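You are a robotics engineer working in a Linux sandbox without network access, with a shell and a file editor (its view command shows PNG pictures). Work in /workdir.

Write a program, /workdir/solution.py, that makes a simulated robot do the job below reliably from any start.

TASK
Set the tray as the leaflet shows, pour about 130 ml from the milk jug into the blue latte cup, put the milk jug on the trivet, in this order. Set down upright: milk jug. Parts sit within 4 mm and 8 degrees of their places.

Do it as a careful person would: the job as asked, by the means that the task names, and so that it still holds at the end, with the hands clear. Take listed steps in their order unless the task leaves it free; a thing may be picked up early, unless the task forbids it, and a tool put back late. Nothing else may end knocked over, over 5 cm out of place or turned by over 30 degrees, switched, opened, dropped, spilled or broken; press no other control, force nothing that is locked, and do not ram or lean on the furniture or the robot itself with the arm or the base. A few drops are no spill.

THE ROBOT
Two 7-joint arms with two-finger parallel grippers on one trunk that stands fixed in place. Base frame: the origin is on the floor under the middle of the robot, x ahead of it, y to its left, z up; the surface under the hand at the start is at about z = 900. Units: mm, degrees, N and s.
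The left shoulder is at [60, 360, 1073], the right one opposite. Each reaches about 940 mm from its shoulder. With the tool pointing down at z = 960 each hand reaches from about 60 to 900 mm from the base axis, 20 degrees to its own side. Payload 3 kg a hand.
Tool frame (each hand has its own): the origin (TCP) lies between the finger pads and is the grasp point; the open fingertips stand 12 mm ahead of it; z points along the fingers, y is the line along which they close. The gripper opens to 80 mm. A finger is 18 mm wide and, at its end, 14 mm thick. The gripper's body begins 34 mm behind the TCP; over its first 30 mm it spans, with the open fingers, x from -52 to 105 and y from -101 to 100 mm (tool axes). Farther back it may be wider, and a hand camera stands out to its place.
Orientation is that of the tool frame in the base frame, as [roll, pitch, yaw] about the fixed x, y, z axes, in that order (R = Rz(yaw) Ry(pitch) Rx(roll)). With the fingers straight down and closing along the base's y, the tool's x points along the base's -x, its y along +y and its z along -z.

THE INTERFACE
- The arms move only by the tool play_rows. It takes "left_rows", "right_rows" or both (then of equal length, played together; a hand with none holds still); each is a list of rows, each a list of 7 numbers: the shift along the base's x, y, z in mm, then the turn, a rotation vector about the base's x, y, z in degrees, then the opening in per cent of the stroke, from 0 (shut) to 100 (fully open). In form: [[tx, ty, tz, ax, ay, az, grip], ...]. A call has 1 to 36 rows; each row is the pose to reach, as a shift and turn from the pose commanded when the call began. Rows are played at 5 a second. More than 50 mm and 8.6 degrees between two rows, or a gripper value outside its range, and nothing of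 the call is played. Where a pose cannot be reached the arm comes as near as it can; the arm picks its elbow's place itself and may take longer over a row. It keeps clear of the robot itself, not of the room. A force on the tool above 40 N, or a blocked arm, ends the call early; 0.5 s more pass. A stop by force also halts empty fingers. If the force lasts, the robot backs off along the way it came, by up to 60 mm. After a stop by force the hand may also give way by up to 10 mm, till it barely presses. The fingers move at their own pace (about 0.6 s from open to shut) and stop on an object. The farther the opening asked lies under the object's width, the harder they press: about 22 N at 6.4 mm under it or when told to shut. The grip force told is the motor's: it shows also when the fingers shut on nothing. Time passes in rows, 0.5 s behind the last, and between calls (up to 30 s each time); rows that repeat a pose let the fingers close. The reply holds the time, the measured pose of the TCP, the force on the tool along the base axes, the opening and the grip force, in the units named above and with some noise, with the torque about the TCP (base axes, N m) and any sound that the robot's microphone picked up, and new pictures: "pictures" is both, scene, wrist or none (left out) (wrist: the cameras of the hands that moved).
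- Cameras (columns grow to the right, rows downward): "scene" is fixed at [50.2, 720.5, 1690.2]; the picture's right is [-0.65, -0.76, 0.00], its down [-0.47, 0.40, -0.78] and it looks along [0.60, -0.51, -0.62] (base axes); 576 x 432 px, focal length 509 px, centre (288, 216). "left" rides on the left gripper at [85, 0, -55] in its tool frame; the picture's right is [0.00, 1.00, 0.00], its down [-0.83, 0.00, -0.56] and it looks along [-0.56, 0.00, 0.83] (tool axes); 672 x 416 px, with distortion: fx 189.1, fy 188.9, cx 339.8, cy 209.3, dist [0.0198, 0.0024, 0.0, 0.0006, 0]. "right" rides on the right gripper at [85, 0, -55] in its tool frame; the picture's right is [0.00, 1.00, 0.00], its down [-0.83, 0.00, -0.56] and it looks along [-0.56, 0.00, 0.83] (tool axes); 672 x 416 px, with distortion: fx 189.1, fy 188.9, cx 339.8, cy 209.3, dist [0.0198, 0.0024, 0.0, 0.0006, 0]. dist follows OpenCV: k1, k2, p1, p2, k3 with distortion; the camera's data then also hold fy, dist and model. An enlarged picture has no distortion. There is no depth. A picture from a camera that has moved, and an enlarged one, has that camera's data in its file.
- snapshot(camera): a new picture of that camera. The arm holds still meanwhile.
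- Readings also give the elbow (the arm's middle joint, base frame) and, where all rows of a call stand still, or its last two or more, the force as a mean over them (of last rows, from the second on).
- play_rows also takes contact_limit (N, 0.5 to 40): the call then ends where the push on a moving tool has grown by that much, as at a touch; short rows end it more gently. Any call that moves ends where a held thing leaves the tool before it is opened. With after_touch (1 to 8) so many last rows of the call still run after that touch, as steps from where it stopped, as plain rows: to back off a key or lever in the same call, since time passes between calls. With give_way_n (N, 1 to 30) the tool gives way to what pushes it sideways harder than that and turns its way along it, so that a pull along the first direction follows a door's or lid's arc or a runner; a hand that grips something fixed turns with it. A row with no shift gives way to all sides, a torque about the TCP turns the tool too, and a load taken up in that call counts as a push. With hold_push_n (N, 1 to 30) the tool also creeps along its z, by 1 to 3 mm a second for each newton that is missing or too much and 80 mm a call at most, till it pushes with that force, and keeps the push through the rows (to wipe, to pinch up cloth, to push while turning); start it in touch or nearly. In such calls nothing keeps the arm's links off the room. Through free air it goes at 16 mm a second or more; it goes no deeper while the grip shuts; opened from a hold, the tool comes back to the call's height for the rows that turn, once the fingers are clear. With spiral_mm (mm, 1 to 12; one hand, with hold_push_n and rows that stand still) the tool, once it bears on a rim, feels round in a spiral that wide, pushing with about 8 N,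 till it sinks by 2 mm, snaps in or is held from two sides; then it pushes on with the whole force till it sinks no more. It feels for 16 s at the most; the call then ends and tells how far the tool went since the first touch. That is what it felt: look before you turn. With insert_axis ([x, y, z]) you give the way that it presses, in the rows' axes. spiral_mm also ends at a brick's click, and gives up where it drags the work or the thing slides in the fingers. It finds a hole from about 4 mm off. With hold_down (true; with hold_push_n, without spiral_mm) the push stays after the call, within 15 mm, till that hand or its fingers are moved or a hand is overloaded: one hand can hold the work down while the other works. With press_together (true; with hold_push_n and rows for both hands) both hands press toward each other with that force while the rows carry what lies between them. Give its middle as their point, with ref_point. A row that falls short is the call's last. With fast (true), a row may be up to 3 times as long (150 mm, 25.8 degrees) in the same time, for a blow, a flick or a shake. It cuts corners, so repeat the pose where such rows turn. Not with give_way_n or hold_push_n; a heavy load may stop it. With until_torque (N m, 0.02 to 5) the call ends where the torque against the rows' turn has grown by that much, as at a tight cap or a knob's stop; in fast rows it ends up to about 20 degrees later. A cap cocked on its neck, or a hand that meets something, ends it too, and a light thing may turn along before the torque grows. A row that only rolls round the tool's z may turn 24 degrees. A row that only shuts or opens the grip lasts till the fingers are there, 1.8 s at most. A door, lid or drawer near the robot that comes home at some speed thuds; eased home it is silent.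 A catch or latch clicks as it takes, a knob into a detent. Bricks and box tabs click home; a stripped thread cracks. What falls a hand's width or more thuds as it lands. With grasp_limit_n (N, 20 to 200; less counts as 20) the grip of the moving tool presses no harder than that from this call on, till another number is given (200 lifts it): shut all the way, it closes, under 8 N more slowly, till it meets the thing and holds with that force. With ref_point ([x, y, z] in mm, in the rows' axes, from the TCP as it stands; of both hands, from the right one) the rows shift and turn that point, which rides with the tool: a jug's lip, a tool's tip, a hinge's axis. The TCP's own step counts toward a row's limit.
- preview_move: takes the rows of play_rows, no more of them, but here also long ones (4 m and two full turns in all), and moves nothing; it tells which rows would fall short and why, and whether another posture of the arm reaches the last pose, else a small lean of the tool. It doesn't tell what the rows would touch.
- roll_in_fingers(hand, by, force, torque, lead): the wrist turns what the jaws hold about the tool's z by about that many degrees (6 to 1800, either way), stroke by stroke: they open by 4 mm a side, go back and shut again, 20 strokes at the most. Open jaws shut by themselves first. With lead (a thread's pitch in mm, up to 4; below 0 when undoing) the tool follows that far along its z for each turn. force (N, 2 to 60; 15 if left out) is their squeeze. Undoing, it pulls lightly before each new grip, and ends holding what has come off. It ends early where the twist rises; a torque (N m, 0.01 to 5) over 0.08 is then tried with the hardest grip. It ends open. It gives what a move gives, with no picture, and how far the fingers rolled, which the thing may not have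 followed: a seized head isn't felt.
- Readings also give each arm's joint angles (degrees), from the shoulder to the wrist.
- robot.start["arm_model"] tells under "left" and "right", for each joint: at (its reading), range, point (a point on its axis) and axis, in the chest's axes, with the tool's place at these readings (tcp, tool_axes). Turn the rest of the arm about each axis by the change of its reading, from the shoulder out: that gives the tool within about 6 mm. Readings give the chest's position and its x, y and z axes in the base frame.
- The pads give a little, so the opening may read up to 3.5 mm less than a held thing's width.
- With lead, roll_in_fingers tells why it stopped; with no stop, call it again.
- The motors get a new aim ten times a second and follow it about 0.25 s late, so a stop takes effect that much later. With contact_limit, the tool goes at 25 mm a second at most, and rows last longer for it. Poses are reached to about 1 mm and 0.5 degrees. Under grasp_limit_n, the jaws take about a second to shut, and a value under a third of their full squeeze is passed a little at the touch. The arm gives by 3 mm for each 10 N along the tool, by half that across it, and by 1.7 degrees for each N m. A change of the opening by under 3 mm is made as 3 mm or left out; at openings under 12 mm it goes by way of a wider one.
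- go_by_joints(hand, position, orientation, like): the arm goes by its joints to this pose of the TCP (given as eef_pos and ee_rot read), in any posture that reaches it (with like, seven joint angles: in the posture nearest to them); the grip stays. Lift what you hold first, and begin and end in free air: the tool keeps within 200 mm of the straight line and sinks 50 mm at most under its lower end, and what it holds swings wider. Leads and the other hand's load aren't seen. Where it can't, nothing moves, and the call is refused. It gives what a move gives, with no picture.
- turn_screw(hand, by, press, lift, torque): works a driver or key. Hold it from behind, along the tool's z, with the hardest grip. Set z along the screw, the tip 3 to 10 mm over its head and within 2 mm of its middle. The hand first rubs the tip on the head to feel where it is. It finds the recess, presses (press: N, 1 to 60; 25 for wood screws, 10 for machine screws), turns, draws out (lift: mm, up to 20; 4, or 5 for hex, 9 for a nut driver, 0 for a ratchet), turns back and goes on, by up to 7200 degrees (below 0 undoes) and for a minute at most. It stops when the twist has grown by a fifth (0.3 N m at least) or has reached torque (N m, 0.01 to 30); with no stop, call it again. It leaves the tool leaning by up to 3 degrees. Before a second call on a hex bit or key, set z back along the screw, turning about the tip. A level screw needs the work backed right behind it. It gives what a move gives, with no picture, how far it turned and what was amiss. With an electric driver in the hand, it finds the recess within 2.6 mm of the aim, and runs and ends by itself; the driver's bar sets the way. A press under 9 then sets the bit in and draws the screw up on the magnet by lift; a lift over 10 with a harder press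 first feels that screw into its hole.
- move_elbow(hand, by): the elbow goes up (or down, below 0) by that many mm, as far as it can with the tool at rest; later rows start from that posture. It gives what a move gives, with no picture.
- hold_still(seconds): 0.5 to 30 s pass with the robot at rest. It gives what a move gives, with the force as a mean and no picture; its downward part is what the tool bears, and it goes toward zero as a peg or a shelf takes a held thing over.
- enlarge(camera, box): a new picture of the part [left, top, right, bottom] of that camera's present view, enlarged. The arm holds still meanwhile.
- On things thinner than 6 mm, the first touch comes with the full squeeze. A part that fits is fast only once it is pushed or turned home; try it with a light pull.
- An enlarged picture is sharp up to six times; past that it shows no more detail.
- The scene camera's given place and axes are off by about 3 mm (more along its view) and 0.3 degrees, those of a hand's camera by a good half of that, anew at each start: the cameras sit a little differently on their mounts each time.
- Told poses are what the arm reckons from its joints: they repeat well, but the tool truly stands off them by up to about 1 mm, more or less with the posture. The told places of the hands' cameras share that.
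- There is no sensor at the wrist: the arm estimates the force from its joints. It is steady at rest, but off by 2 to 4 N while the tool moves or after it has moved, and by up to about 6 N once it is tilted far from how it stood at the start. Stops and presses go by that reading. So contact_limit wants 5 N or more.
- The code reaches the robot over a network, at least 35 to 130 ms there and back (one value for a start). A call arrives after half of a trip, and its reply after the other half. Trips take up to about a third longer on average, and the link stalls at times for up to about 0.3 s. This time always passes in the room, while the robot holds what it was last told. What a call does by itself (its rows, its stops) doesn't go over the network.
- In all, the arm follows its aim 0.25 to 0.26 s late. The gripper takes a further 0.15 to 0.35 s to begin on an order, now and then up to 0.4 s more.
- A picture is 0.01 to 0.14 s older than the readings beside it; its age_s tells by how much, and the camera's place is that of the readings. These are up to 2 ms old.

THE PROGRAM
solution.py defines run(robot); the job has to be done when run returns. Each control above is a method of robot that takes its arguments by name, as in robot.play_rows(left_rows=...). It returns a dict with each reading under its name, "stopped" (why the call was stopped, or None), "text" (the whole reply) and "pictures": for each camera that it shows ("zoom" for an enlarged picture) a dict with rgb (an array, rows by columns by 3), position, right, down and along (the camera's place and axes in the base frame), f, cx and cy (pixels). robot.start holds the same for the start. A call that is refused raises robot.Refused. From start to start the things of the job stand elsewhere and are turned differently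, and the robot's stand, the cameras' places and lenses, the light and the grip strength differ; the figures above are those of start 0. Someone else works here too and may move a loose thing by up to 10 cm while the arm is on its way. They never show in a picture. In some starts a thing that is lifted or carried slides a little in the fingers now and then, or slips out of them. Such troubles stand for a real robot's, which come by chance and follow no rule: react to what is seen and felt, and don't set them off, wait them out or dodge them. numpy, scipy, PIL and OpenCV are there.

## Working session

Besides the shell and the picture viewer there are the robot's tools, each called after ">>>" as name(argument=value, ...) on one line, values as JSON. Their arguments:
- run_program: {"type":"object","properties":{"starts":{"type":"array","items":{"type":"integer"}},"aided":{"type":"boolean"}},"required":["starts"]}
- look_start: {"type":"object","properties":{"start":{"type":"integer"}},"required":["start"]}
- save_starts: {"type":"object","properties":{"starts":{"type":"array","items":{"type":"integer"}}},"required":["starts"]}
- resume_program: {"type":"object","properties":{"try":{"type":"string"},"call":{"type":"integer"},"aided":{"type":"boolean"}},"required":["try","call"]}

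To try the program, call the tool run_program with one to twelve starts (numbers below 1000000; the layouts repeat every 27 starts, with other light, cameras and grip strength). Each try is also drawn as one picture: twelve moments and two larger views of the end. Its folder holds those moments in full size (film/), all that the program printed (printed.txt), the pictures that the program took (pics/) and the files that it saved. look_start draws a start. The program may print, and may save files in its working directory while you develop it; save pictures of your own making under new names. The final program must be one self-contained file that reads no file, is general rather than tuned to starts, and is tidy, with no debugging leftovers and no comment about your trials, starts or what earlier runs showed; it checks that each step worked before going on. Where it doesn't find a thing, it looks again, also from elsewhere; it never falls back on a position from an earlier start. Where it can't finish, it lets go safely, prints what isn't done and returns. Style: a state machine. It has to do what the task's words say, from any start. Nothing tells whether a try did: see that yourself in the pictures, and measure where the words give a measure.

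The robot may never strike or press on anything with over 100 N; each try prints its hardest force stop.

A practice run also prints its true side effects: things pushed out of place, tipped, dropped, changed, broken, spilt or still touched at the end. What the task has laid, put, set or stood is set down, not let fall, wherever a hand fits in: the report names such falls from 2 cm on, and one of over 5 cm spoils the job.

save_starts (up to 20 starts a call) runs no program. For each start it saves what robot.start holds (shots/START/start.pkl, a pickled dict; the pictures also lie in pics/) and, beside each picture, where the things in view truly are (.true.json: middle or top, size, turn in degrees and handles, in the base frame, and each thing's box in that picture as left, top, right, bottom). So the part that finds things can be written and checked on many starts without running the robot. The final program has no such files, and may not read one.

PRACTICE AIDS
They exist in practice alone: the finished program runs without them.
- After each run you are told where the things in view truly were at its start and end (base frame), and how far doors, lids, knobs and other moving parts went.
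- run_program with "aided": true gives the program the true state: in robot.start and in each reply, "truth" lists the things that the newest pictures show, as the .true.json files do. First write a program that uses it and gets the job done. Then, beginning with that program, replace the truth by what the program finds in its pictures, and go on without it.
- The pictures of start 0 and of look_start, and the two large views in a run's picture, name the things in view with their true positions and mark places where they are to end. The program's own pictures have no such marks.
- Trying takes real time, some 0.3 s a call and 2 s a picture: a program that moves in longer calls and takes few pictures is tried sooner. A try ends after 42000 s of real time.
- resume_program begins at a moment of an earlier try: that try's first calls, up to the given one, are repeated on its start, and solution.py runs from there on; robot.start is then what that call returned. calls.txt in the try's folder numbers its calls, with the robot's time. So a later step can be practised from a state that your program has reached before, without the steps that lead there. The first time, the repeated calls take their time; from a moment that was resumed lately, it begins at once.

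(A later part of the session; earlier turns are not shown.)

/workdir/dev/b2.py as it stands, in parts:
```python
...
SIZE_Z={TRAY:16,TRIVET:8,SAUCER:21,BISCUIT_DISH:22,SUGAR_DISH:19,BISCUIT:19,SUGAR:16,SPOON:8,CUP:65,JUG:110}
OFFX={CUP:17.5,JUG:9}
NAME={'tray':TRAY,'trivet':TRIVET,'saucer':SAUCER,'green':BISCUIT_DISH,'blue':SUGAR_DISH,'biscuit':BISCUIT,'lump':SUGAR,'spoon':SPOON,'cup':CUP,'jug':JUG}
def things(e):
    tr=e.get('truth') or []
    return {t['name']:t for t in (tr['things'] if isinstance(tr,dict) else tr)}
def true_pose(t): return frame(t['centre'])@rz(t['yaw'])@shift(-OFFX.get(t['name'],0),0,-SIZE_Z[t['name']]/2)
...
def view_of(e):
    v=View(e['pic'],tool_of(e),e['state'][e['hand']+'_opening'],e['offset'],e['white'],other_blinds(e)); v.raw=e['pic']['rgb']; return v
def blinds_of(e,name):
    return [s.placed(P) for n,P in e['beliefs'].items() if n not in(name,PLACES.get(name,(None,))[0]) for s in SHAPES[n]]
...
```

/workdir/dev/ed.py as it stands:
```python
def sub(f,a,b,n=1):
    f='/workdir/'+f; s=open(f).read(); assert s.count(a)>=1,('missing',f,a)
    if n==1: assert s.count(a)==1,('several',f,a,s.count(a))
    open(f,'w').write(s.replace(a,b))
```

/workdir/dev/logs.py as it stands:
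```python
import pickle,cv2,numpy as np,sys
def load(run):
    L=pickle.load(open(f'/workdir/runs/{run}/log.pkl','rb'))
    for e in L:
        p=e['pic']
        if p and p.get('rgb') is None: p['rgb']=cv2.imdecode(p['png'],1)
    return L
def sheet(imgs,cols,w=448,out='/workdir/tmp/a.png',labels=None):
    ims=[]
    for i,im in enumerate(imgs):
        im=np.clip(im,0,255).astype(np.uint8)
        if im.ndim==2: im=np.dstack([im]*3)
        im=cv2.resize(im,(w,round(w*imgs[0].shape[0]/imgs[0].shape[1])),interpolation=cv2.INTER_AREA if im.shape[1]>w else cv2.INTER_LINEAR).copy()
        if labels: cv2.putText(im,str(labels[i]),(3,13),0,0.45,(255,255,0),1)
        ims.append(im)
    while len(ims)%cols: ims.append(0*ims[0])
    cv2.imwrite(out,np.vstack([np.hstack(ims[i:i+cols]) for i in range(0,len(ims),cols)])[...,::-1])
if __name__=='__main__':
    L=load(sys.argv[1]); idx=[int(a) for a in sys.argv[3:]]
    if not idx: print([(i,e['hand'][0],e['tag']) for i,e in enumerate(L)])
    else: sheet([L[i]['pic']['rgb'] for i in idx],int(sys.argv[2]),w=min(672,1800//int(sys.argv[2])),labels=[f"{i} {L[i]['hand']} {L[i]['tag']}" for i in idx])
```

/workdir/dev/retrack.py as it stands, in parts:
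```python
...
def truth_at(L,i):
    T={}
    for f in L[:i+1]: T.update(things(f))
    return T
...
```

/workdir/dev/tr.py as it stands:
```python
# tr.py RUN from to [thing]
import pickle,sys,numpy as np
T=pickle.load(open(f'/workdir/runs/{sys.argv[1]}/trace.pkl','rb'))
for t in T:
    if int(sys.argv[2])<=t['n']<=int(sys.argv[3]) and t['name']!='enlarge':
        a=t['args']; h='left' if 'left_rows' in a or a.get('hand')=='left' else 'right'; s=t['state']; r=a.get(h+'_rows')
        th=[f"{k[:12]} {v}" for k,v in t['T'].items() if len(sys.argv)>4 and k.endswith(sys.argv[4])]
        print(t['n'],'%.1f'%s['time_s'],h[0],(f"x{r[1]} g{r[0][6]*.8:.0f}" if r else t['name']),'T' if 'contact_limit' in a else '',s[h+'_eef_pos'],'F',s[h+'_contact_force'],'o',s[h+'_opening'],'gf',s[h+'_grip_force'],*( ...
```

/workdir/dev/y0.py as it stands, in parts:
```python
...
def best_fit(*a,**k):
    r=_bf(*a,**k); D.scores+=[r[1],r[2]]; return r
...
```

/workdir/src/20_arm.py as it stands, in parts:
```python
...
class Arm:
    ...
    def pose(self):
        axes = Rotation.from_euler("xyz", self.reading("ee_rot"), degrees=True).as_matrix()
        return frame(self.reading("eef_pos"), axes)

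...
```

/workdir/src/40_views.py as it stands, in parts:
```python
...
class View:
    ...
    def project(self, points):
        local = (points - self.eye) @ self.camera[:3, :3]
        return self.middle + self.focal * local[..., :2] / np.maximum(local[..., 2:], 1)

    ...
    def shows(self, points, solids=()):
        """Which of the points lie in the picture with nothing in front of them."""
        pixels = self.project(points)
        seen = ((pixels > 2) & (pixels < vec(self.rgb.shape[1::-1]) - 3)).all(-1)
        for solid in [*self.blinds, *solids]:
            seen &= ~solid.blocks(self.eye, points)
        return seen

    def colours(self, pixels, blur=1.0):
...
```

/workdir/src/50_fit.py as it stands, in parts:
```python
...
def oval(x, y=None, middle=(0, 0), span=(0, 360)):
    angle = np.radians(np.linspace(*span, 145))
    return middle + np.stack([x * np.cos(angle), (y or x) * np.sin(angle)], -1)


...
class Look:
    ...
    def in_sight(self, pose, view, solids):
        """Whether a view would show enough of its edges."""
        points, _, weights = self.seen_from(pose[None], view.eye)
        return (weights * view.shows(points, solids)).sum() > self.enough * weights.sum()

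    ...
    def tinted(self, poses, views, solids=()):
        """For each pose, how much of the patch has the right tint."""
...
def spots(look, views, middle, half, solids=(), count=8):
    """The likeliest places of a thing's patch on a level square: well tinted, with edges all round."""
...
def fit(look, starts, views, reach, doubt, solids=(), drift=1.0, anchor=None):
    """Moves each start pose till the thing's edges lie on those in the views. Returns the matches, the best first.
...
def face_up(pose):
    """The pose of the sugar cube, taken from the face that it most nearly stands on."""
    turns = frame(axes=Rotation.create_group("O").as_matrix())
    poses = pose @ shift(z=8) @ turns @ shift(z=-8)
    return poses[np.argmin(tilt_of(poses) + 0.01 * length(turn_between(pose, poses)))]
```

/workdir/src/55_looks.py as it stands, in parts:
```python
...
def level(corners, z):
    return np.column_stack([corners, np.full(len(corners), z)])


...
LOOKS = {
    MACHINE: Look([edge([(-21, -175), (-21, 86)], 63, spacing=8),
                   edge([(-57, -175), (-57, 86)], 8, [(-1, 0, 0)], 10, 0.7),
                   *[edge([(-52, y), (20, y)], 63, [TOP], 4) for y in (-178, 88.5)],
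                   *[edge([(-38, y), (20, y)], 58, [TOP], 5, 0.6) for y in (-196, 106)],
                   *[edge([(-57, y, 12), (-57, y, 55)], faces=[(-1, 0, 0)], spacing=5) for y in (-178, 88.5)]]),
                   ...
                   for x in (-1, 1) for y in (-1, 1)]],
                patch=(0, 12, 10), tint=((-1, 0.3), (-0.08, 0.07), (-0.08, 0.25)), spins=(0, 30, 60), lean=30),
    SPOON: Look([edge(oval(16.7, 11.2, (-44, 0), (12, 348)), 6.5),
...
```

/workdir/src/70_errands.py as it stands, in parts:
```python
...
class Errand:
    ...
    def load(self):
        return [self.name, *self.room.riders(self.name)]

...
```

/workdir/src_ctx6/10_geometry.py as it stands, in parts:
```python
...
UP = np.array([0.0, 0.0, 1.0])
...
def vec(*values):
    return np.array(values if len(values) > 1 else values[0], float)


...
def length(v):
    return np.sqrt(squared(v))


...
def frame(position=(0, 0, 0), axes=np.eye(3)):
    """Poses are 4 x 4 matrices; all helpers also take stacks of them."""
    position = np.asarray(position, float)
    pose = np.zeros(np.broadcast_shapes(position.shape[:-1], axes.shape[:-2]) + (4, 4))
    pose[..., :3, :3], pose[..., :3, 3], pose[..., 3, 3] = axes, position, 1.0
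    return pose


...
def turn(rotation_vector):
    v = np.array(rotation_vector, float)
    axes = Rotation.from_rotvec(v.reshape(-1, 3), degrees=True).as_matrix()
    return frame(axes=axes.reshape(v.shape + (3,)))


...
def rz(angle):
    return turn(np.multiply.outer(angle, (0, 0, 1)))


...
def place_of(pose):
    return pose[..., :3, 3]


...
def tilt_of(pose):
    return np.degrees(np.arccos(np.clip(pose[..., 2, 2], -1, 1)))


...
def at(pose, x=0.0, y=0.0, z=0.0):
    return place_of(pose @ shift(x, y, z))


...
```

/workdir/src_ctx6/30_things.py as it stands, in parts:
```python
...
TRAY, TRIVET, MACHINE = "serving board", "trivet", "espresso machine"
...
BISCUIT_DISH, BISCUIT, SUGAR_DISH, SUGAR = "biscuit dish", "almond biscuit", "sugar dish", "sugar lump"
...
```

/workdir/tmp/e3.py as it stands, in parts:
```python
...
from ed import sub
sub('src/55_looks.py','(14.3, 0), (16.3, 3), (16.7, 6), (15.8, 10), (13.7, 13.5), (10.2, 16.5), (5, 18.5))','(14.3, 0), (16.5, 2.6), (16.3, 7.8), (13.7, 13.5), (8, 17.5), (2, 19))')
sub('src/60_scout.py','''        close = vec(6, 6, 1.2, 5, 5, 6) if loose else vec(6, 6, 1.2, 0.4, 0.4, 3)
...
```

```bash
cd /workdir && grep -n "spot" runs/026_start29/dev.txt | head -12 | cut -c1-160; awk '$1>=125 && $1<=140' runs/026_start29/dev.txt | cut -c1-150;  awk '$1>=212 && $1<=345' runs/026_start29/dev.txt | cut -c1-160
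```

```text
2: 10    2.9   #7 spot tray True 0.70* 0.26! 0.08! 0.05! | 0.68* err [-0.2  0.5 -0.6] tilt 0.1/0 yaw -0.4 cpu 13.6
3: 16   20.1   #11 spot cup True 0.66* | 0.69* err [0.6 0.4 0.2] tilt 0.0/0 yaw -0.2 cpu 1.6
4: 18   20.1   #13 spot jug True 0.56* 0.31! 0.27! 0.27! | 0.49* err [1.2 1.9 0.1] tilt 0.4/0 yaw -0.2 cpu 9.9
7: 34   44.1   #27 spot saucer True 0.73* 0.18! 0.17! 0.16! | 0.72* err [-0.3 -0.1  0.7] tilt 0.2/0 cpu 5.3
8: 36   44.1   #29 spot green True 0.58* 0.04! | 0.58* err [ 0.3 -0.4 -0.6] tilt 0.5/0 cpu 1.5
9: 38   44.1   #31 spot blue True 0.72* 0.34! 0.16! 0.08! | 0.74* err [ 0.6 -0.4  0.3] tilt 0.8/0 cpu 2.9
10: 40   44.1   #33 spot spoon True 0.67* 0.37! 0.33! 0.28! | 0.69* err [-0.3 -0.5 -0.6] tilt 0.2/0 yaw -0.8 cpu 10.7
11: 42   44.1   #35 spot biscuit True 0.83* 0.46! 0.43! 0.40! | 0.83* err [ 0.6 -0.1 -0.4] tilt 47.6/47 cpu 2.3
12: 48   44.1   #41 spot lump True 0.49! 0.46! 0.42! 0.39! | 0.39! 0.39! 0.41! err [352.2 179.1   6.4] tilt 28.3/0 yaw -11.7 cpu 5.9
13: 54   77.2   #45 spot trivet True 0.64* 0.05! | 0.64* err [ 0.8  0.1 -1.5] tilt 0.2/0 cpu 1.5
21: 66   95.0   #51 spot saucer True 0.73* 0.20! 0.19! | 0.73* err [ 0.1 -0.2  1. ] tilt 0.1/0 cpu 1.6
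120:231  324.2   #118 spot lump False 0.46! 0.39! 0.38! 0.32! | 0.36! 0.34! 0.33!  cpu 3.3
126  187.8   stopped: stopped in row 2 (right hand): the force on the tool changed by as much as was asked; the commanded pose now lies on the row's l
128  190.7 check green right o 66.2 q [ 15  33  42  95 -18  61 -66]
129  190.7   #74 track tray r True 0.64/0.22/0.65/0.22 moved 0.4 err [ 0.2  0.6 -0.4] tilt 0.1/0 yaw -0.6 
130  190.7   #75 track green r True 0.60/0.32/0.65/0.37 moved 1.9 err [-1.9  2.6 -2.2] tilt 7.6/9 
130  190.7   placed green False [0.8 1.2 0.  7.6] TRUE [1.8 1.8 3. ] yaw 0.0 tilt 9
134  198.1   #77 track tray lr True 0.75/0.35/0.75/0.35 moved 0.4 err [-0.   0.5 -0.1] tilt 0.1/0 yaw -0.4 
136  198.1   #79 track green lr True 0.67/0.39/0.67/0.39 moved 3.4 err [ 0.3  0.7 -1.1] tilt 9.0/9 
136  198.1   placed green False [2.3 2.  0.  9. ] TRUE [1.8 1.8 3. ] yaw 0.0 tilt 9
136  198.1 SETBACK the biscuit dish doesn't sit right 
136  198.1 recover green right o 66.2 q [  9 -12  44  98   8  90 -38]
136  198.1 search green right o 66.2 q [  9 -12  44  98   8  90 -38]
136  198.1 approach green right o 66.2 q [  9 -12  44  98   8  90 -38]
140  210.0   #80 track green r True 0.68/0.40/0.68/0.40 moved 0.7 err [ 0.1  1.3 -1.1] tilt 8.5/9 
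213  307.1   stopped: stopped in row 2 (right hand): the force on the tool changed by as much as was asked; the commanded pose now lies on the row's line, as fa
215  310.0 check blue right o 56.6 q [-70 -47 104 106  49  70 -20]
216  310.0   #107 track tray r True 0.79/0.26/0.79/0.27 moved 0.1 err [ 0.2  0.3 -0.5] tilt 0.1/0 yaw -0.5 
217  310.0   #108 track blue r True 0.75/0.47/0.76/0.48 moved 1.0 err [-0.1 -0.1  0.5] tilt 0.5/0 
217  310.0   placed blue True [1.  0.5 0.  0.5] TRUE [-1.1 -0.8 -0.5] yaw 0.0 tilt 0
217  310.0 approach lump right o 56.6 q [-70 -47 104 106  49  70 -20]
219  315.3   #109 track lump r True 0.35/0.07/0.43/0.15 moved 10.0 err [360.3 178.7   1.4] tilt 25.7/0 yaw -29.6 
221  317.2   #110 track lump r False 0.37/0.09/0.40/0.12 moved 0.0 err [360.3 178.7   1.4] tilt 25.7/0 yaw -29.6 
221  317.2 SETBACK the sugar lump is not where it was 
221  317.2 recover lump right o 29.5 q [-130  -55  120   72   59   95  -34]
221  317.2 search lump right o 29.5 q [-130  -55  120   72   59   95  -34]
231  324.2   #118 spot lump False 0.46! 0.39! 0.38! 0.32! | 0.36! 0.34! 0.33!  cpu 3.3
247  333.2   #132 spot lump False 0.38! 0.38! 0.38! 0.36! | 0.37! 0.37! 0.37!  cpu 5.0
263  343.9   #146 spot lump True 0.47! 0.43! 0.42! 0.40! | 0.40! 0.38! 0.40! err [361.8 183.4   9.6] tilt 15.4/0 yaw 21.5 cpu 8.4
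263  343.9 approach lump right o 29.5 q [-54 -54  47 134  49  62 -55]
267  360.3   #147 track lump r True 0.35/0.07/0.44/0.16 moved 8.5 err [364.4 180.4  16.1] tilt 13.2/0 yaw 28.9 
269  362.4   #148 track lump r True 0.41/0.13/0.41/0.13 moved 2.3 err [362.4 178.7  16. ] tilt 12.3/0 yaw 24.9 
272  364.9   #149 track lump r False 0.31/0.03/0.36/0.08 moved 0.0 err [362.4 178.7  16. ] tilt 12.3/0 yaw 24.9 
272  364.9 take lump right o 29.5 q [-122  -63  112   71   53   92   19]
275  370.1 SETBACK the sugar lump is not where it was 
275  370.1 recover lump right o 0.0 q [-121  -64  112   72   54   91   19]
277  372.9 search lump right o 19.9 q [-124  -62  111   66   53   96   20]
287  379.6   #157 spot lump False 0.45! 0.41! 0.37! 0.36! | 0.35! 0.40! 0.34!  cpu 3.8
301  389.2   #169 spot lump True 0.44! 0.41! 0.35! 0.34! | 0.41! 0.39! err [376.4 183.2   8.4] tilt 23.4/0 yaw -31.2 cpu 5.4
301  389.2 approach lump right o 19.9 q [-111  -26  108   84   25   88  -92]
305  401.9   #170 track lump r True 0.54/0.26/0.49/0.21 moved 3.0 err [379.2 183.7   8.4] tilt 21.9/0 yaw -32.8 
307  403.9   #171 track lump r True 0.35/0.05/0.49/0.21 moved 21.2 err [378.5 203.4   6.7] tilt 33.7/0 yaw -41.1 
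307  403.9 SETBACK the sugar lump is not where it was 
307  403.9 recover lump right o 30.0 q [-118  -53  122   78   31   74  -95]
307  403.9 search lump right o 30.0 q [-118  -53  122   78   31   74  -95]
307  403.9 approach lump right o 30.0 q [-118  -53  122   78   31   74  -95]
309  406.3   #172 track lump r True 0.45/0.11/0.56/0.28 moved 6.0 err [383.6 200.6  10.5] tilt 37.5/0 yaw -30.9 
309  406.3 SETBACK the sugar lump leaves no room for that grasp 
309  406.3 recover lump right o 30.0 q [-114  -47  123   88   38   62  -89]
309  406.3 search lump right o 30.0 q [-114  -47  123   88   38   62  -89]
311  413.0 SETBACK there is no way to take the sugar lump 
311  413.0 recover lump
311  413.0 search lump
319  420.4   #178 spot lump True 0.47! 0.40! 0.36! 0.30! | 0.43! 0.41! err [372.8 180.    9.8] tilt 21.3/0 yaw 40.1 cpu 3.4
319  420.4 approach lump left o 79.9 q [ 18  20  21  62  -7  99 -53]
323  430.7   #179 track lump l True 0.43/0.15/0.48/0.20 moved 7.3 err [371.9 185.3  15.3] tilt 27.1/0 yaw 42.7 
325  432.8   #180 track lump l True 0.47/0.19/0.54/0.26 moved 2.4 err [371.  184.8  13.4] tilt 31.9/0 yaw 44.7 
328  435.7   #181 track lump l True 0.36/0.08/0.45/0.17 moved 9.8 err [367.2 184.8  13.7] tilt 35.8/0 yaw -41.4 
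328  435.7 SETBACK the sugar lump is not where it was 
328  435.7 recover lump left o 30.2 q [ 17  48  24  75 -12  41 -57]
329  437.6 search lump left o 30.2 q [ 15  42  26  80 -10  42 -57]
329  437.6 approach spoon left o 30.2 q [ 15  42  26  80 -10  42 -57]
331  439.7   #182 track spoon l True 0.58/0.30/0.59/0.31 moved 0.8 err [-1.  -0.3 -0.6] tilt 0.1/0 yaw -0.4 
333  442.0   #183 track spoon l True 0.67/0.39/0.64/0.36 moved 1.2 err [ 0.2 -0.4 -0.6] tilt 0.1/0 yaw -0.1 
336  444.8   #184 track spoon l True 0.65/0.37/0.65/0.37 moved 0.3 err [ 0.3 -0.4 -0.3] tilt 0.1/0 yaw -0.2 
336  444.8 take spoon left o 26.4 q [ 32  21  25 109 -18  62 -26]
341  450.7   #185 track spoon l True 0.64/0.27/0.65/0.27 moved 1.0 err [ 0.9 -0.1 -0.7] tilt 0.8/0 yaw 0.7 held o=9.1
341  450.7 carry spoon left o 9.1 q [ 32  20  26 109 -18  64 -28]
342  454.1 set_down spoon left o 9.1 q [ 20 -12  18 150  -8  49 -50]
343  454.1   #186 track tray l True 0.86/0.10/0.87/0.10 moved 0.8 err [0.4 0.8 0.1] tilt 0.1/0 yaw -0.3 
344  454.1   #187 track spoon l True 0.71/0.30/0.73/0.30 moved 0.5 err [ 0.8 -0.7 -0.7] tilt 0.5/1 yaw 0.2 held o=9.1
```

```bash
cd /workdir/dev && export OMP_NUM_THREADS=1 && python3 logs.py 026_start29 4 18 19 20 21 22 23 24 25 36 37 109 110
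```

```text
(no output)
```

View /workdir/tmp/a.png

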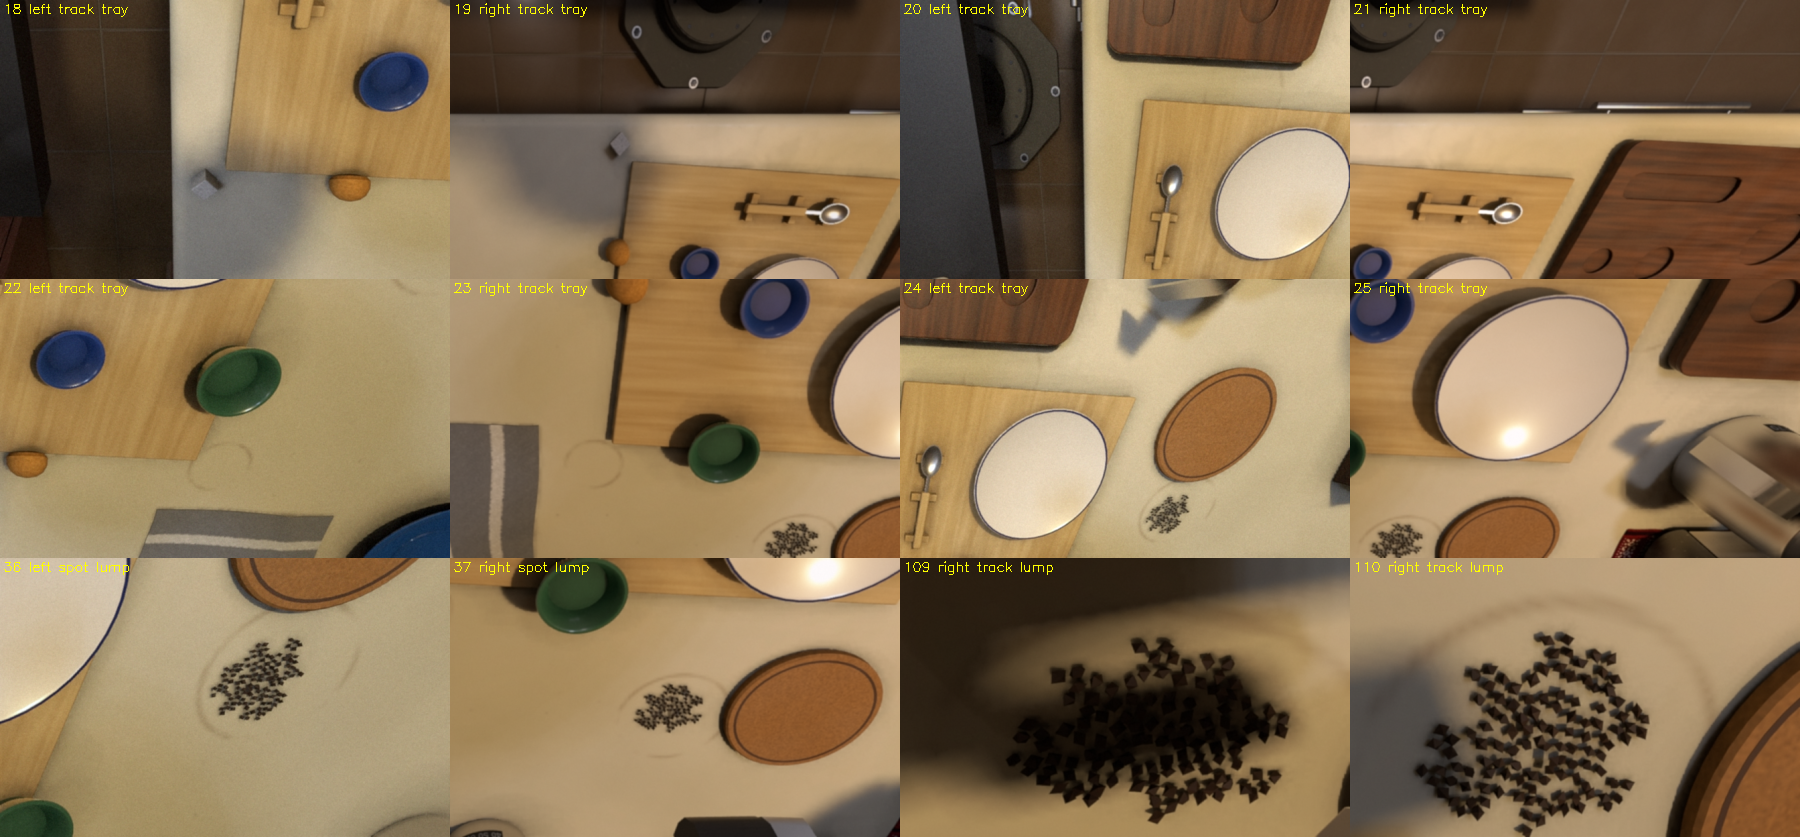

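```bash
cd /workdir/dev && cat b2.py | head -60; cat retrack.py | head -30; ls ../runs | tr '\n' ' '
```

```text
# offline access to src/*.py and the y0 logs
import glob,sys,pickle,json,os
sys.path.insert(0,'/workdir/dev')
for f in sorted(glob.glob('/workdir/src/*.py')): exec(compile(open(f).read(),f,'exec'))
from logs import load,sheet
np.set_printoptions(precision=2,suppress=True,linewidth=200)
SIZE_Z={TRAY:16,TRIVET:8,SAUCER:21,BISCUIT_DISH:22,SUGAR_DISH:19,BISCUIT:19,SUGAR:16,SPOON:8,CUP:65,JUG:110}
OFFX={CUP:17.5,JUG:9}
NAME={'tray':TRAY,'trivet':TRIVET,'saucer':SAUCER,'green':BISCUIT_DISH,'blue':SUGAR_DISH,'biscuit':BISCUIT,'lump':SUGAR,'spoon':SPOON,'cup':CUP,'jug':JUG}
def things(e):
    tr=e.get('truth') or []
    return {t['name']:t for t in (tr['things'] if isinstance(tr,dict) else tr)}
def true_pose(t): return frame(t['centre'])@rz(t['yaw'])@shift(-OFFX.get(t['name'],0),0,-SIZE_Z[t['name']]/2)
def tool_of(e):
    s,h=e['state'],e['hand']
    return frame(s[h+'_eef_pos'],Rotation.from_euler('xyz',s[h+'_ee_rot'],degrees=True).as_matrix())
import types
_START=pickle.load(open('/workdir/shots/0/start.pkl','rb'))
def other_blinds(e):
    link=types.SimpleNamespace(readings={**_START,**e['state']})
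    return Arm(link,'left' if e['hand']=='right' else 'right').blinds()
def view_of(e):
    v=View(e['pic'],tool_of(e),e['state'][e['hand']+'_opening'],e['offset'],e['white'],other_blinds(e)); v.raw=e['pic']['rgb']; return v
def blinds_of(e,name):
    return [s.placed(P) for n,P in e['beliefs'].items() if n not in(name,PLACES.get(name,(None,))[0]) for s in SHAPES[n]]
def overlay(v,look,poses,size=440,solids=(),margin=1.15,around=None,gamma=0.65):
    poses=np.reshape(poses,(-1,4,4))
    u=v.project(look.seen_from(poses[:1],v.eye)[0][0] if around is None else around); lo,hi=u.min(0),u.max(0); c=(lo+hi)/2; k=size/max((hi-lo).max()*margin,20)
    M=np.array([[k,0,size/2-k*c[0]],[0,k,size/2-k*c[1]]]); im=cv2.warpAffine((255*(v.raw/255)**gamma).astype(np.uint8),M,(size,size),flags=cv2.INTER_CUBIC)
    for P,col in zip(poses,((255,0,0),(0,255,0),(255,255,0))):
        p,a,w=look.seen_from(P[None],v.eye); ok=(w[0]>0.05)&v.shows(p[0],solids); u=v.project(p[0])
        for q in u[ok]: cv2.circle(im,tuple(((M[:,:2]@q+M[:,2])*16).astype(int)),20,col,-1,cv2.LINE_AA,4)
    return im
# retrack.py RUN thing [true|belief|off]: replays track() on the logged close-ups
from b2 import *
import types
def groups(L,short):
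    G=[]
    for i,e in enumerate(L):
        if e['tag']=='track '+short or (short=='cup' and e['tag']=='pour'):
            if G and G[-1][-1]==i-1 and L[i-1]['call']==e['call']-1 and L[i-1]['hand']!=e['hand'] and len(G[-1])<2: G[-1].append(i)
            else: G.append([i])
    return G
def retrack(L,g,n,belief):
    e=L[g[0]]; room=Room([types.SimpleNamespace(held=h,pose=np.eye(4),in_hand=e['beliefs'].get(h)) for h in e['held']]); room.poses=dict(e['beliefs']); room.poses[n]=belief
    if room.holder(n): room.holder(n).in_hand=belief
    global best_fit
    S=[]; bf=best_fit
    def best_fit(*a,**k): r=bf(*a,**k); S.append('%.2f %.2f'%r[1:]); return r
    try: r=Scout(room).track(n,None,[view_of(L[i]) for i in g])
    finally: best_fit=bf
    return r,room.pose(n),S
def truth_at(L,i):
    T={}
    for f in L[:i+1]: T.update(things(f))
    return T
def err(n,P,t): return f"err {at(P,OFFX.get(n,0),0,SIZE_Z[n]/2)-vec(t['centre'])} tilt {tilt_of(P):.1f}/{t['tilt']:.0f} yaw {wrapped(yaw_of(P)-t['yaw'],90 if n==SUGAR else 360):.1f}"
if __name__=='__main__':
    L=load(sys.argv[1]); n=NAME[sys.argv[2]]; mode=sys.argv[3]; np.set_printoptions(precision=1)
    for g in groups(L,sys.argv[2])[:int(sys.argv[4]) if len(sys.argv)>4 else 99]:
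        t=truth_at(L,g[-1])[n]; B=L[g[0]]['beliefs'][n]
        if mode=='yaw': B=B@rz(t['yaw']-yaw_of(B))
        r,P,S=retrack(L,g,n,B); print(g,''.join(L[i]['hand'][0] for i in g),r,S,err(n,P,t))
002_start1 004_start0 005_start0 006_start0 007_start0 008_start0 009_start0 010_start0 011_start0 012_start0 013_start0 013_start1 013_start10 013_start11 013_start2 013_start3 013_start4 013_start5 013_start6 013_start7 013_start8 013_start9 014_start0 015_start0 016_start0 017_start0 017_start18 017_start5 018_start13 018_start18 018_start3 018_start5 019_start3 020_start3 021_start18 021_start3 022_start18 022_start3 023_start18 023_start3 024_start22 024_start9 025_start20 025_start22 025_start3 026_start27 026_start28 026_start29 026_start30 026_start31 026_start33 
```

```bash
cd /workdir/dev && export OMP_NUM_THREADS=1 OPENBLAS_NUM_THREADS=1 && cat > tiles.py <<'E'
# tiles.py : survey tiles of the board region from the y0 logs -> tmp/tiles.pkl
from b2 import *
from retrack import truth_at
out=[]
for r in sorted(os.listdir('/workdir/runs')):
    if r<'015' or not os.path.exists(f'/workdir/runs/{r}/log.pkl'): continue
    try: L=pickle.load(open(f'/workdir/runs/{r}/log.pkl','rb'))
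    except Exception: continue
    i=next((i for i,e in enumerate(L) if e.get('tag')=='spot saucer'),None)
    if i is None: continue
    j=i-1
    while L[j-1]['call']==L[j]['call']-1 and L[j-1]['state']['left_eef_pos']==L[j]['state']['left_eef_pos'] or (L[j-1]['call']==L[j]['call']-1 and i-j<8): j-=1
    out.append(dict(run=r,tiles=L[max(j,i-8):i],truth=truth_at(L,i+30 if len(L)>i+30 else len(L)-1) if 0 else truth_at(L,i+14),beliefs=L[i]['beliefs']))
pickle.dump(out,open('/workdir/tmp/tiles.pkl','wb')); print([(o['run'],len(o['tiles'])) for o in out])
E
python3 tiles.py
cat > ../tmp/l1.py <<'E'
import sys; sys.path.insert(0,'/workdir/dev')
from b2 import *
D=pickle.load(open('/workdir/tmp/tiles.pkl','rb'))
look=LOOKS[SUGAR]; ims=[];lab=[]
for o in D:
    for e in o['tiles']: e['pic']['rgb']=cv2.imdecode(e['pic']['png'],1)
    V=[view_of(e) for e in o['tiles']]; t=o['truth'][SUGAR]; P=true_pose(t); txt=[]
    for v in V:
        if v.shows(at(P,z=16)[None])[0]:
            c=v.colours(v.project(at(P,z=16)[None]),1.4)[0]; r,g,b=np.log(c+0.025); txt.append(vec((r+g+b)/3,r-g,b-g))
    mid=place_of(o['beliefs'][TRAY])+(30,-370,9)
    S=spots(look,V,mid+look.patch*UP,230)
    d=length((S-at(P,z=12))[:,:2]); k=np.argmin(d)
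    print(o['run'],t['centre'],*txt[:2],'rank',k if d[k]<8 else None)
E
python3 ../tmp/l1.py
```

```text
[('015_start0', 8), ('016_start0', 8), ('017_start0', 8), ('017_start18', 8), ('017_start5', 8), ('018_start13', 8), ('018_start18', 8), ('018_start3', 8), ('018_start5', 8), ('025_start20', 8), ('025_start22', 8), ('025_start3', 8), ('026_start27', 8), ('026_start28', 8), ('026_start29', 8), ('026_start30', 8), ('026_start31', 8), ('026_start33', 8)]
015_start0 [725.0, -440.0, 918.0] [-0.03  0.04 -0.02] [-0.18  0.03 -0.04] rank 2
016_start0 [725.0, -440.0, 918.0] [-0.03  0.04 -0.02] [-0.18  0.04 -0.03] rank 2
017_start0 [725.0, -440.0, 918.0] [-0.03  0.04 -0.02] [-0.17  0.04 -0.04] rank 2
017_start18 [607.0, -323.0, 908.0] [ 0.13 -0.06  0.13] [ 0.18 -0.05  0.13] rank 2
017_start5 [522.0, 8.0, 918.0] [ 0.07 -0.    0.03] [ 0.13 -0.    0.02] rank 1
018_start13 [544.0, -103.0, 918.0] [-0.2  -0.09  0.24] [-0.19 -0.08  0.21] rank 0
018_start18 [607.0, -323.0, 908.0] [ 0.13 -0.06  0.13] [ 0.18 -0.06  0.13] rank 2
018_start3 [461.0, -206.0, 918.0] [ 0.04 -0.   -0.01] [ 0.12  0.   -0.  ] rank 0
018_start5 [522.0, 8.0, 918.0] [ 0.07 -0.    0.03] [0.13 0.   0.02] rank 1
025_start20 [563.0, -263.0, 918.0] [-0.1  -0.12  0.2 ] [-0.31 -0.1   0.19] rank 1
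025_start22 [539.0, -198.0, 918.0] [ 0.15 -0.05  0.14] [ 0.08 -0.05  0.15] rank 1
025_start3 [461.0, -206.0, 918.0] [ 0.04 -0.   -0.01] [0.13 0.01 0.  ] rank 1
026_start27 [725.0, -440.0, 918.0] [-0.24  0.04 -0.02] [-0.13  0.03 -0.01] rank 2
026_start28 [531.0, -165.0, 918.0] [-0.21 -0.14  0.36] [-0.3  -0.13  0.34] rank 6
026_start29 [347.0, -308.0, 908.0] [-0.22 -0.1   0.28] [-0.31 -0.1   0.27] rank None
026_start30 [461.0, -206.0, 918.0] [-0.11  0.01 -0.01] [-0.04  0.01 -0.02] rank 1
026_start31 [514.0, -99.0, 918.0] [-0.07 -0.1   0.17] [-0.05 -0.11  0.17] rank 1
026_start33 [753.0, -368.0, 918.0] [ 0.05  0.01 -0.02] [-0.07  0.01 -0.  ] rank 3
```

```bash
cd /workdir/dev && export OMP_NUM_THREADS=1 OPENBLAS_NUM_THREADS=1 && python3 - <<'E'
from ed import sub
sub('src/55_looks.py',"tint=((-1, 0.3), (-0.08, 0.07), (-0.08, 0.25))","tint=((-1, 0.3), (-0.16, 0.07), (-0.08, 0.42))")
E
cat > ../tmp/l2.py <<'E'
import sys; sys.path.insert(0,'/workdir/dev')
from b2 import *
from retrack import groups
R={}
for r in ['018_start13','018_start18','018_start3','018_start5']+['026_start%d'%s for s in (27,28,29,30,31,33)]:
    L=load(r)
    for short,n in NAME.items():
        T={}
        for i,e in enumerate(L):
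            T.update(things(e))
            if e['tag'] in('track '+short,'spot '+short) and i+1<len(L) and n in L[i+1]['beliefs'] and n in T:
                P=L[i+1]['beliefs'][n]
                if i+2<len(L) and L[i+1]['tag']==e['tag'] and L[i+1]['hand']!=e['hand'] and L[i+1]['call']==e['call']+1: P=L[i+2]['beliefs'].get(n,P)
                if n in e['held']:
                    if L[i+1]['state'][e['hand']+'_eef_pos']!=e['state'][e['hand']+'_eef_pos']: continue
                good=length(at(P,OFFX.get(n,0),0,SIZE_Z[n]/2)-vec(T[n]['centre']))<5
                v=view_of(e); B=blinds_of(e,n)
                if not LOOKS[n].in_sight(P,v,B): continue
                R.setdefault((short,bool(good)),[]).append(float(LOOKS[n].tinted(P[None],[v],B)[0]))
for k in sorted(R): print(k,len(R[k]),np.percentile(R[k],[0,3,10,25,50,90,100]))
E
python3 ../tmp/l2.py
```

```text
('biscuit', False) 26 [0.   0.   0.01 0.15 0.49 0.94 0.96]
('biscuit', True) 71 [0.   0.09 0.46 0.87 0.99 1.   1.  ]
('blue', False) 22 [0.   0.   0.   0.01 0.28 0.7  0.75]
('blue', True) 83 [0.53 0.78 0.86 0.93 0.99 1.   1.  ]
('cup', False) 20 [0.02 0.07 0.2  0.25 0.29 0.42 0.47]
('cup', True) 292 [0.   0.04 0.11 0.24 0.32 0.47 0.89]
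('green', False) 14 [0.   0.1  0.28 0.32 0.36 0.48 0.54]
('green', True) 97 [0.05 0.4  0.55 0.66 0.81 1.   1.  ]
('jug', False) 32 [0.45 0.61 0.81 0.84 0.92 0.98 1.  ]
('jug', True) 122 [0.18 0.31 0.4  0.59 0.89 0.99 1.  ]
('lump', False) 43 [0.   0.   0.   0.16 0.6  0.94 1.  ]
('lump', True) 64 [0.   0.91 0.96 0.99 1.   1.   1.  ]
('saucer', False) 25 [0.06 0.09 0.59 0.71 0.78 0.9  0.97]
('saucer', True) 115 [0.   0.03 0.26 0.48 0.93 1.   1.  ]
('spoon', False) 17 [0.   0.   0.   0.42 0.62 0.99 1.  ]
('spoon', True) 72 [0.6  0.74 0.89 0.95 0.97 1.   1.  ]
('tray', True) 304 [0.   0.   0.25 0.5  0.79 1.   1.  ]
('trivet', False) 10 [0.   0.   0.   0.   0.06 0.53 0.87]
('trivet', True) 71 [0.   0.   0.   0.25 1.   1.   1.  ]
```

```bash
cd /workdir/dev && export OMP_NUM_THREADS=1 OPENBLAS_NUM_THREADS=1 && cat > ../tmp/l3.py <<'E'
import sys,time; sys.path.insert(0,'/workdir/dev')
from b2 import *
D=pickle.load(open('/workdir/tmp/tiles.pkl','rb'))
look=LOOKS[SUGAR]
for o in D[4:]:
    for e in o['tiles']: e['pic']['rgb']=cv2.imdecode(e['pic']['png'],1)
    V=[view_of(e) for e in o['tiles']]; t=o['truth'][SUGAR]; P=true_pose(t); txt=[]
    mid=place_of(o['beliefs'][TRAY])+(30,-370,9); t0=time.process_time()
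    S=spots(look,V,mid+look.patch*UP,230,count=30)
    leans = np.concatenate([[(0, 0, 0)], level(oval(look.lean)[:-1:24], 0)])
    turns = (turn(leans)[:, None] @ rz(vec(look.spins))).reshape(-1, 4, 4); F=[]
    for k,spot in enumerate(S):
        sh=[v for v in V if v.shows(spot)]
        if not sh: continue
        starts=frame(spot)@turns@frame(-look.patch)
        starts=fit(look,starts,sh,look.radius/3,look.freedom)[0].pose@rz(vec(look.spins))
        p,share,ev=best_fit(look,starts,sh,2,look.freedom); F.append((share,look.tinted(p[None],sh)[0],k,length(at(p,z=8)-t['centre'])<6,tilt_of(face_up(p)),at(p,z=8)[2],len(sh)))
    F.sort(key=lambda f:-f[0])
    print(o['run'],len(S),'%.1fs'%(time.process_time()-t0),' | '.join('%s%.2f t%.2f #%d'%('*' if f[3] else '',*f[:3])+' %.0fd z%.0f n%d'%f[4:] for f in (F[:3]+[f for f in F[3:] if f[3]][:1])))
E
python3 ../tmp/l3.py
```

```text
017_start5 30 14.7s *0.71 t0.99 #1 1d z917 n2 | 0.55 t0.93 #20 30d z919 n3 | 0.53 t0.88 #23 43d z918 n3
018_start13 30 16.4s *0.75 t1.00 #2 1d z915 n3 | 0.53 t0.86 #0 26d z912 n3 | 0.51 t1.00 #6 15d z918 n4
018_start18 30 16.1s *0.62 t1.00 #2 1d z907 n2 | 0.52 t0.86 #23 44d z918 n3 | 0.51 t0.96 #0 21d z923 n3
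018_start3 30 12.9s *0.72 t0.99 #1 2d z916 n3 | 0.61 t0.97 #9 17d z914 n2 | 0.48 t0.69 #3 36d z911 n2
018_start5 30 14.2s *0.72 t0.99 #1 1d z918 n2 | 0.52 t0.89 #23 43d z921 n3 | 0.50 t0.94 #21 16d z919 n3
025_start20 30 16.3s *0.70 t1.00 #1 2d z916 n4 | 0.52 t0.99 #0 28d z916 n3 | 0.52 t0.97 #28 43d z919 n3
025_start22 30 16.3s *0.73 t1.00 #1 3d z919 n8 | 0.54 t0.98 #0 26d z915 n3 | 0.51 t0.68 #20 25d z923 n3
025_start3 30 13.3s *0.71 t0.99 #1 1d z917 n3 | 0.61 t0.98 #10 12d z916 n2 | 0.50 t0.61 #29 40d z918 n3
026_start27 30 15.1s *0.73 t0.99 #2 1d z917 n2 | 0.52 t1.00 #1 41d z918 n3 | 0.52 t0.98 #0 43d z918 n4
026_start28 30 16.3s *0.78 t1.00 #1 3d z920 n4 | 0.53 t0.98 #0 23d z922 n3 | 0.49 t0.93 #2 32d z915 n3
026_start29 30 13.3s *0.57 t1.00 #10 0d z908 n2 | 0.50 t0.97 #0 23d z911 n4 | 0.48 t1.00 #1 23d z916 n3
026_start30 30 14.1s *0.70 t0.99 #1 1d z919 n3 | 0.61 t0.96 #7 11d z919 n2 | 0.49 t0.52 #18 11d z915 n2
026_start31 30 16.5s *0.74 t0.99 #1 1d z917 n3 | 0.48 t0.98 #0 36d z919 n4 | 0.48 t0.81 #26 19d z921 n4
026_start33 30 14.5s *0.72 t0.98 #3 2d z917 n2 | 0.51 t0.97 #16 25d z916 n3 | 0.51 t1.00 #2 29d z915 n3
```

```bash
cd /workdir && awk '$1>=108 && $1<=126' runs/026_start29/dev.txt | cut -c1-130; echo; awk '$1>=103 && $1<=186' runs/026_start30/dev.txt | cut -c1-150; python3 dev/tr.py 026_start30 112 120 biscuit
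```

```text
110  164.0   #67 track green r True 0.58/0.27/0.59/0.28 moved 0.6 err [-0.  -0.4  0.5] tilt 0.9/0 held o=56.4
110  164.0 carry green right o 56.4 q [ -8  10  24 124  -6  47 -46]
111  169.3 set_down green right o 56.4 q [ 19  34  39  96 -25  59 -61]
112  169.3   #68 track tray r True 0.65/0.19/0.65/0.20 moved 0.2 err [-0.2  0.4 -0.4] tilt 0.0/0 yaw -0.5 
113  169.3   #69 track green r True 0.56/0.25/0.54/0.23 moved 2.1 err [-2.3  1.2 -0. ] tilt 2.6/1 held o=56.4
116  175.4   stopped: stopped in row 2 (right hand): the force on the tool changed by as much as was asked; the commanded pose now
118  176.4   #70 track tray r True 0.62/0.19/0.63/0.20 moved 0.2 err [-0.1  0.5 -0.6] tilt 0.0/0 yaw -0.5 
119  176.4   #71 track green r True 0.55/0.25/0.57/0.26 moved 1.3 err [-2.3  0.5 -0.9] tilt 3.4/4 held o=56.4
121  181.4   stopped: stopped in row 2 (right hand): the force on the tool changed by as much as was asked; the commanded pose now
123  182.3   #72 track tray r True 0.61/0.19/0.61/0.19 moved 0.4 err [ 0.1  0.2 -0.4] tilt 0.1/0 yaw -0.6 
124  182.3   #73 track green r True 0.54/0.24/0.55/0.25 moved 0.5 err [-2.3  1.2 -1. ] tilt 1.6/3 held o=56.4
126  187.8   stopped: stopped in row 2 (right hand): the force on the tool changed by as much as was asked; the commanded pose now

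106  163.0 check green right o 66.4 q [ 33  40  32  81 -45  75 -62]
107  163.0   #64 track tray r True 0.75/0.23/0.75/0.23 moved 0.3 err [ 0.1  0.7 -0. ] tilt 0.2/0 yaw 0.4 
108  163.0   #65 track green r True 0.60/0.32/0.61/0.33 moved 0.8 err [ 0.2  0.3 -0.1] tilt 0.5/0 
108  163.0   placed green True [0.7 0.1 0.  0.5] TRUE [-0.2  0.7  0. ] yaw 0.0 tilt 0
108  163.0 approach biscuit right o 66.4 q [ 33  40  32  81 -45  75 -62]
110  170.9   #66 track biscuit r True 0.82/0.42/0.80/0.42 moved 1.8 err [ 0.1 -0.3  0.4] tilt 25.7/27 
112  172.9   #67 track biscuit r True 0.80/0.52/0.80/0.52 moved 0.4 err [-0.2 -0.1  0.4] tilt 25.7/27 
115  175.0   #68 track biscuit r True 0.78/0.50/0.79/0.51 moved 0.5 err [-0.1 -0.5  0.7] tilt 25.7/27 
115  175.0 take biscuit right o 48.0 q [-11  -9  18 149   8  45 -77]
119  181.4   stopped: stopped in row 3 (right hand): the held thing left the tool; the commanded pose is now the measured one
119  181.4 SETBACK the right arm was stopped: stopped in row 3 (right hand): the held thing left the tool; the commanded pose is now the measured one 
119  181.4 recover biscuit right o 5.6 q [-10 -10  18 149   8  45 -77]
121  184.3 search biscuit right o 20.0 q [-10 -14  16 146   9  53 -78]
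127  192.1   #72 spot biscuit True 0.53! 0.36! 0.28! 0.25! | 0.61! err [-7329.2 36549.4 60905.6] tilt 67.9/26 cpu 1.0
127  192.1 approach biscuit right o 20.0 q [-33 -32   8 119   4  92 -26]
131  201.3   #73 track biscuit r True 0.49/0.21/0.67/0.39 moved 13.0 err [-7318.8 36553.  60911. ] tilt 68.7/26 
131  201.3 SETBACK the almond biscuit is not where it was 
131  201.3 recover biscuit right o 48.0 q [-28  -8  29 128   0  82   1]
131  201.3 search biscuit right o 48.0 q [-28  -8  29 128   0  82   1]
131  201.3 approach biscuit right o 48.0 q [-28  -8  29 128   0  82   1]
133  203.5   #74 track biscuit r True 0.69/0.41/0.66/0.38 moved 0.2 err [-7318.7 36553.  60910.9] tilt 68.7/26 
135  205.8   #75 track biscuit r True 0.46/0.18/0.58/0.30 moved 3.5 err [-7319.5 36554.9 60907.3] tilt 69.1/26 
138  208.1   #76 track biscuit r True 0.53/0.25/0.63/0.35 moved 11.5 err [-7321.1 36553.1 60896.4] tilt 68.9/26 
138  208.1 SETBACK the almond biscuit is not where it was 
138  208.1 recover biscuit right o 48.0 q [-19   9  35 129 -21  76 -11]
139  209.8 search biscuit right o 48.0 q [-18   8  36 123 -19  82 -12]
141  214.2 SETBACK there is no way to take the almond biscuit 
141  214.2 recover biscuit
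141  214.2 search biscuit
147  220.6   #80 spot biscuit False 0.42! 0.29! 0.24! 0.11! | 0.40!  cpu 0.9
159  227.2   #90 spot biscuit True 0.43! 0.32! 0.26! 0.23! | 0.63! err [-7322.9 36551.4 60907.5] tilt 69.1/26 cpu 2.5
159  227.2 approach biscuit right o 48.0 q [ 13 -36 -14 133  -8  82 -88]
163  238.5   #91 track biscuit r True 0.66/0.38/0.67/0.39 moved 1.5 err [-7321.7 36552.3 60907.3] tilt 69.1/26 
165  240.8   #92 track biscuit r True 0.54/0.26/0.61/0.33 moved 5.3 err [-7317.1 36553.7 60904.4] tilt 70.9/26 
168  242.8   #93 track biscuit r True 0.64/0.36/0.63/0.35 moved 0.3 err [-7317.3 36553.5 60904.4] tilt 70.9/26 
168  242.8 take biscuit right o 48.0 q [ 12  12   0 123  -8  80 -16]
172  249.6   TRUTH MOVED lump [461.0, -205.0, 918.0] [463.0, -210.0, 918.0] yaw 119.0 120.0 tilt 0
172  249.6   TRUTH MOVED spoon [440.0, -97.0, 923.0] [441.0, -101.0, 923.0] yaw -90.0 -89.0 tilt 0
172  249.6 SETBACK the almond biscuit is not where it was 
172  249.6 recover biscuit right o 0.0 q [ 12  11  -1 125  -7  78 -16]
174  253.0 search biscuit right o 20.0 q [ 12  12   0 118  -6  84 -17]
180  260.2   #97 spot biscuit True 0.46! 0.30! 0.29! 0.29! | 0.48! err [-7325.1 36545.1 60903.1] tilt 55.6/26 cpu 1.2
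180  260.2 approach biscuit right o 20.0 q [ -2 -32 -14 119  -7  92 -14]
184  272.2   #98 track biscuit r True 0.29/0.01/0.45/0.17 moved 14.7 err [-7320.6 36556.5 60890.7] tilt 56.5/26 
184  272.2 SETBACK the almond biscuit is not where it was 
184  272.2 recover biscuit right o 48.0 q [  29  -16  -28  136   -5   73 -124]
184  272.2 search biscuit right o 48.0 q [  29  -16  -28  136   -5   73 -124]
184  272.2 approach blue right o 48.0 q [  29  -16  -28  136   -5   73 -124]
186  277.7   #99 track blue r True 0.62/0.34/0.65/0.37 moved 2.5 err [0.3 0.1 1.3] tilt 30.4/30 
113 174.2 r x2 g48  [468.3, -303.6, 942.0] F [1.4, 1.4, 0.5] o 48.0 gf 0.1 almond biscu ([466.0, -304.0, 915.0], -118.0, 27) 
114 175.0 r x1 g48  [468.0, -304.7, 941.3] F [1.5, 1.7, -0.3] o 48.0 gf 0.1 almond biscu ([466.0, -304.0, 915.0], -118.0, 27) 
116 176.1 r x1 g48  [468.7, -304.9, 941.4] F [-0.2, 1.7, -0.2] o 48.0 gf 0.1 almond biscu ([466.0, -304.0, 915.0], -118.0, 27) 
117 177.2 r x2 g48 T [467.0, -304.0, 927.7] F [-0.4, 1.4, 0.5] o 48.0 gf 0.0 almond biscu ([466.0, -304.0, 915.0], -118.0, 27) 
118 180.2 r x5 g0  [467.3, -304.8, 929.6] F [-0.4, 0.3, 7.0] o 28.0 gf 21.4 almond biscu ([467.0, -306.0, 915.0], -125.0, 29) 
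119 181.4 r x3 g0  [466.8, -304.9, 942.4] F [0.9, 0.9, 1.6] o 5.6 gf 0.0 almond biscu ([7793.0, -36856.0, -59991.0], -125.0, 26) [0.0, 1.0, 0.0], [0.0, 0.0, 1.0]]
heard: crash
stopped in row 3 (right hand): the held thing left the tool; the commanded pose is now the measured one
120 182.9 r x3 g20  [466.9, -304.8, 942.6] F [1.3, 1.8, 1.3] o 20.0 gf 0.1 almond biscu ([7793.0, -36856.0, -59991.0], -125.0, 26) 
```

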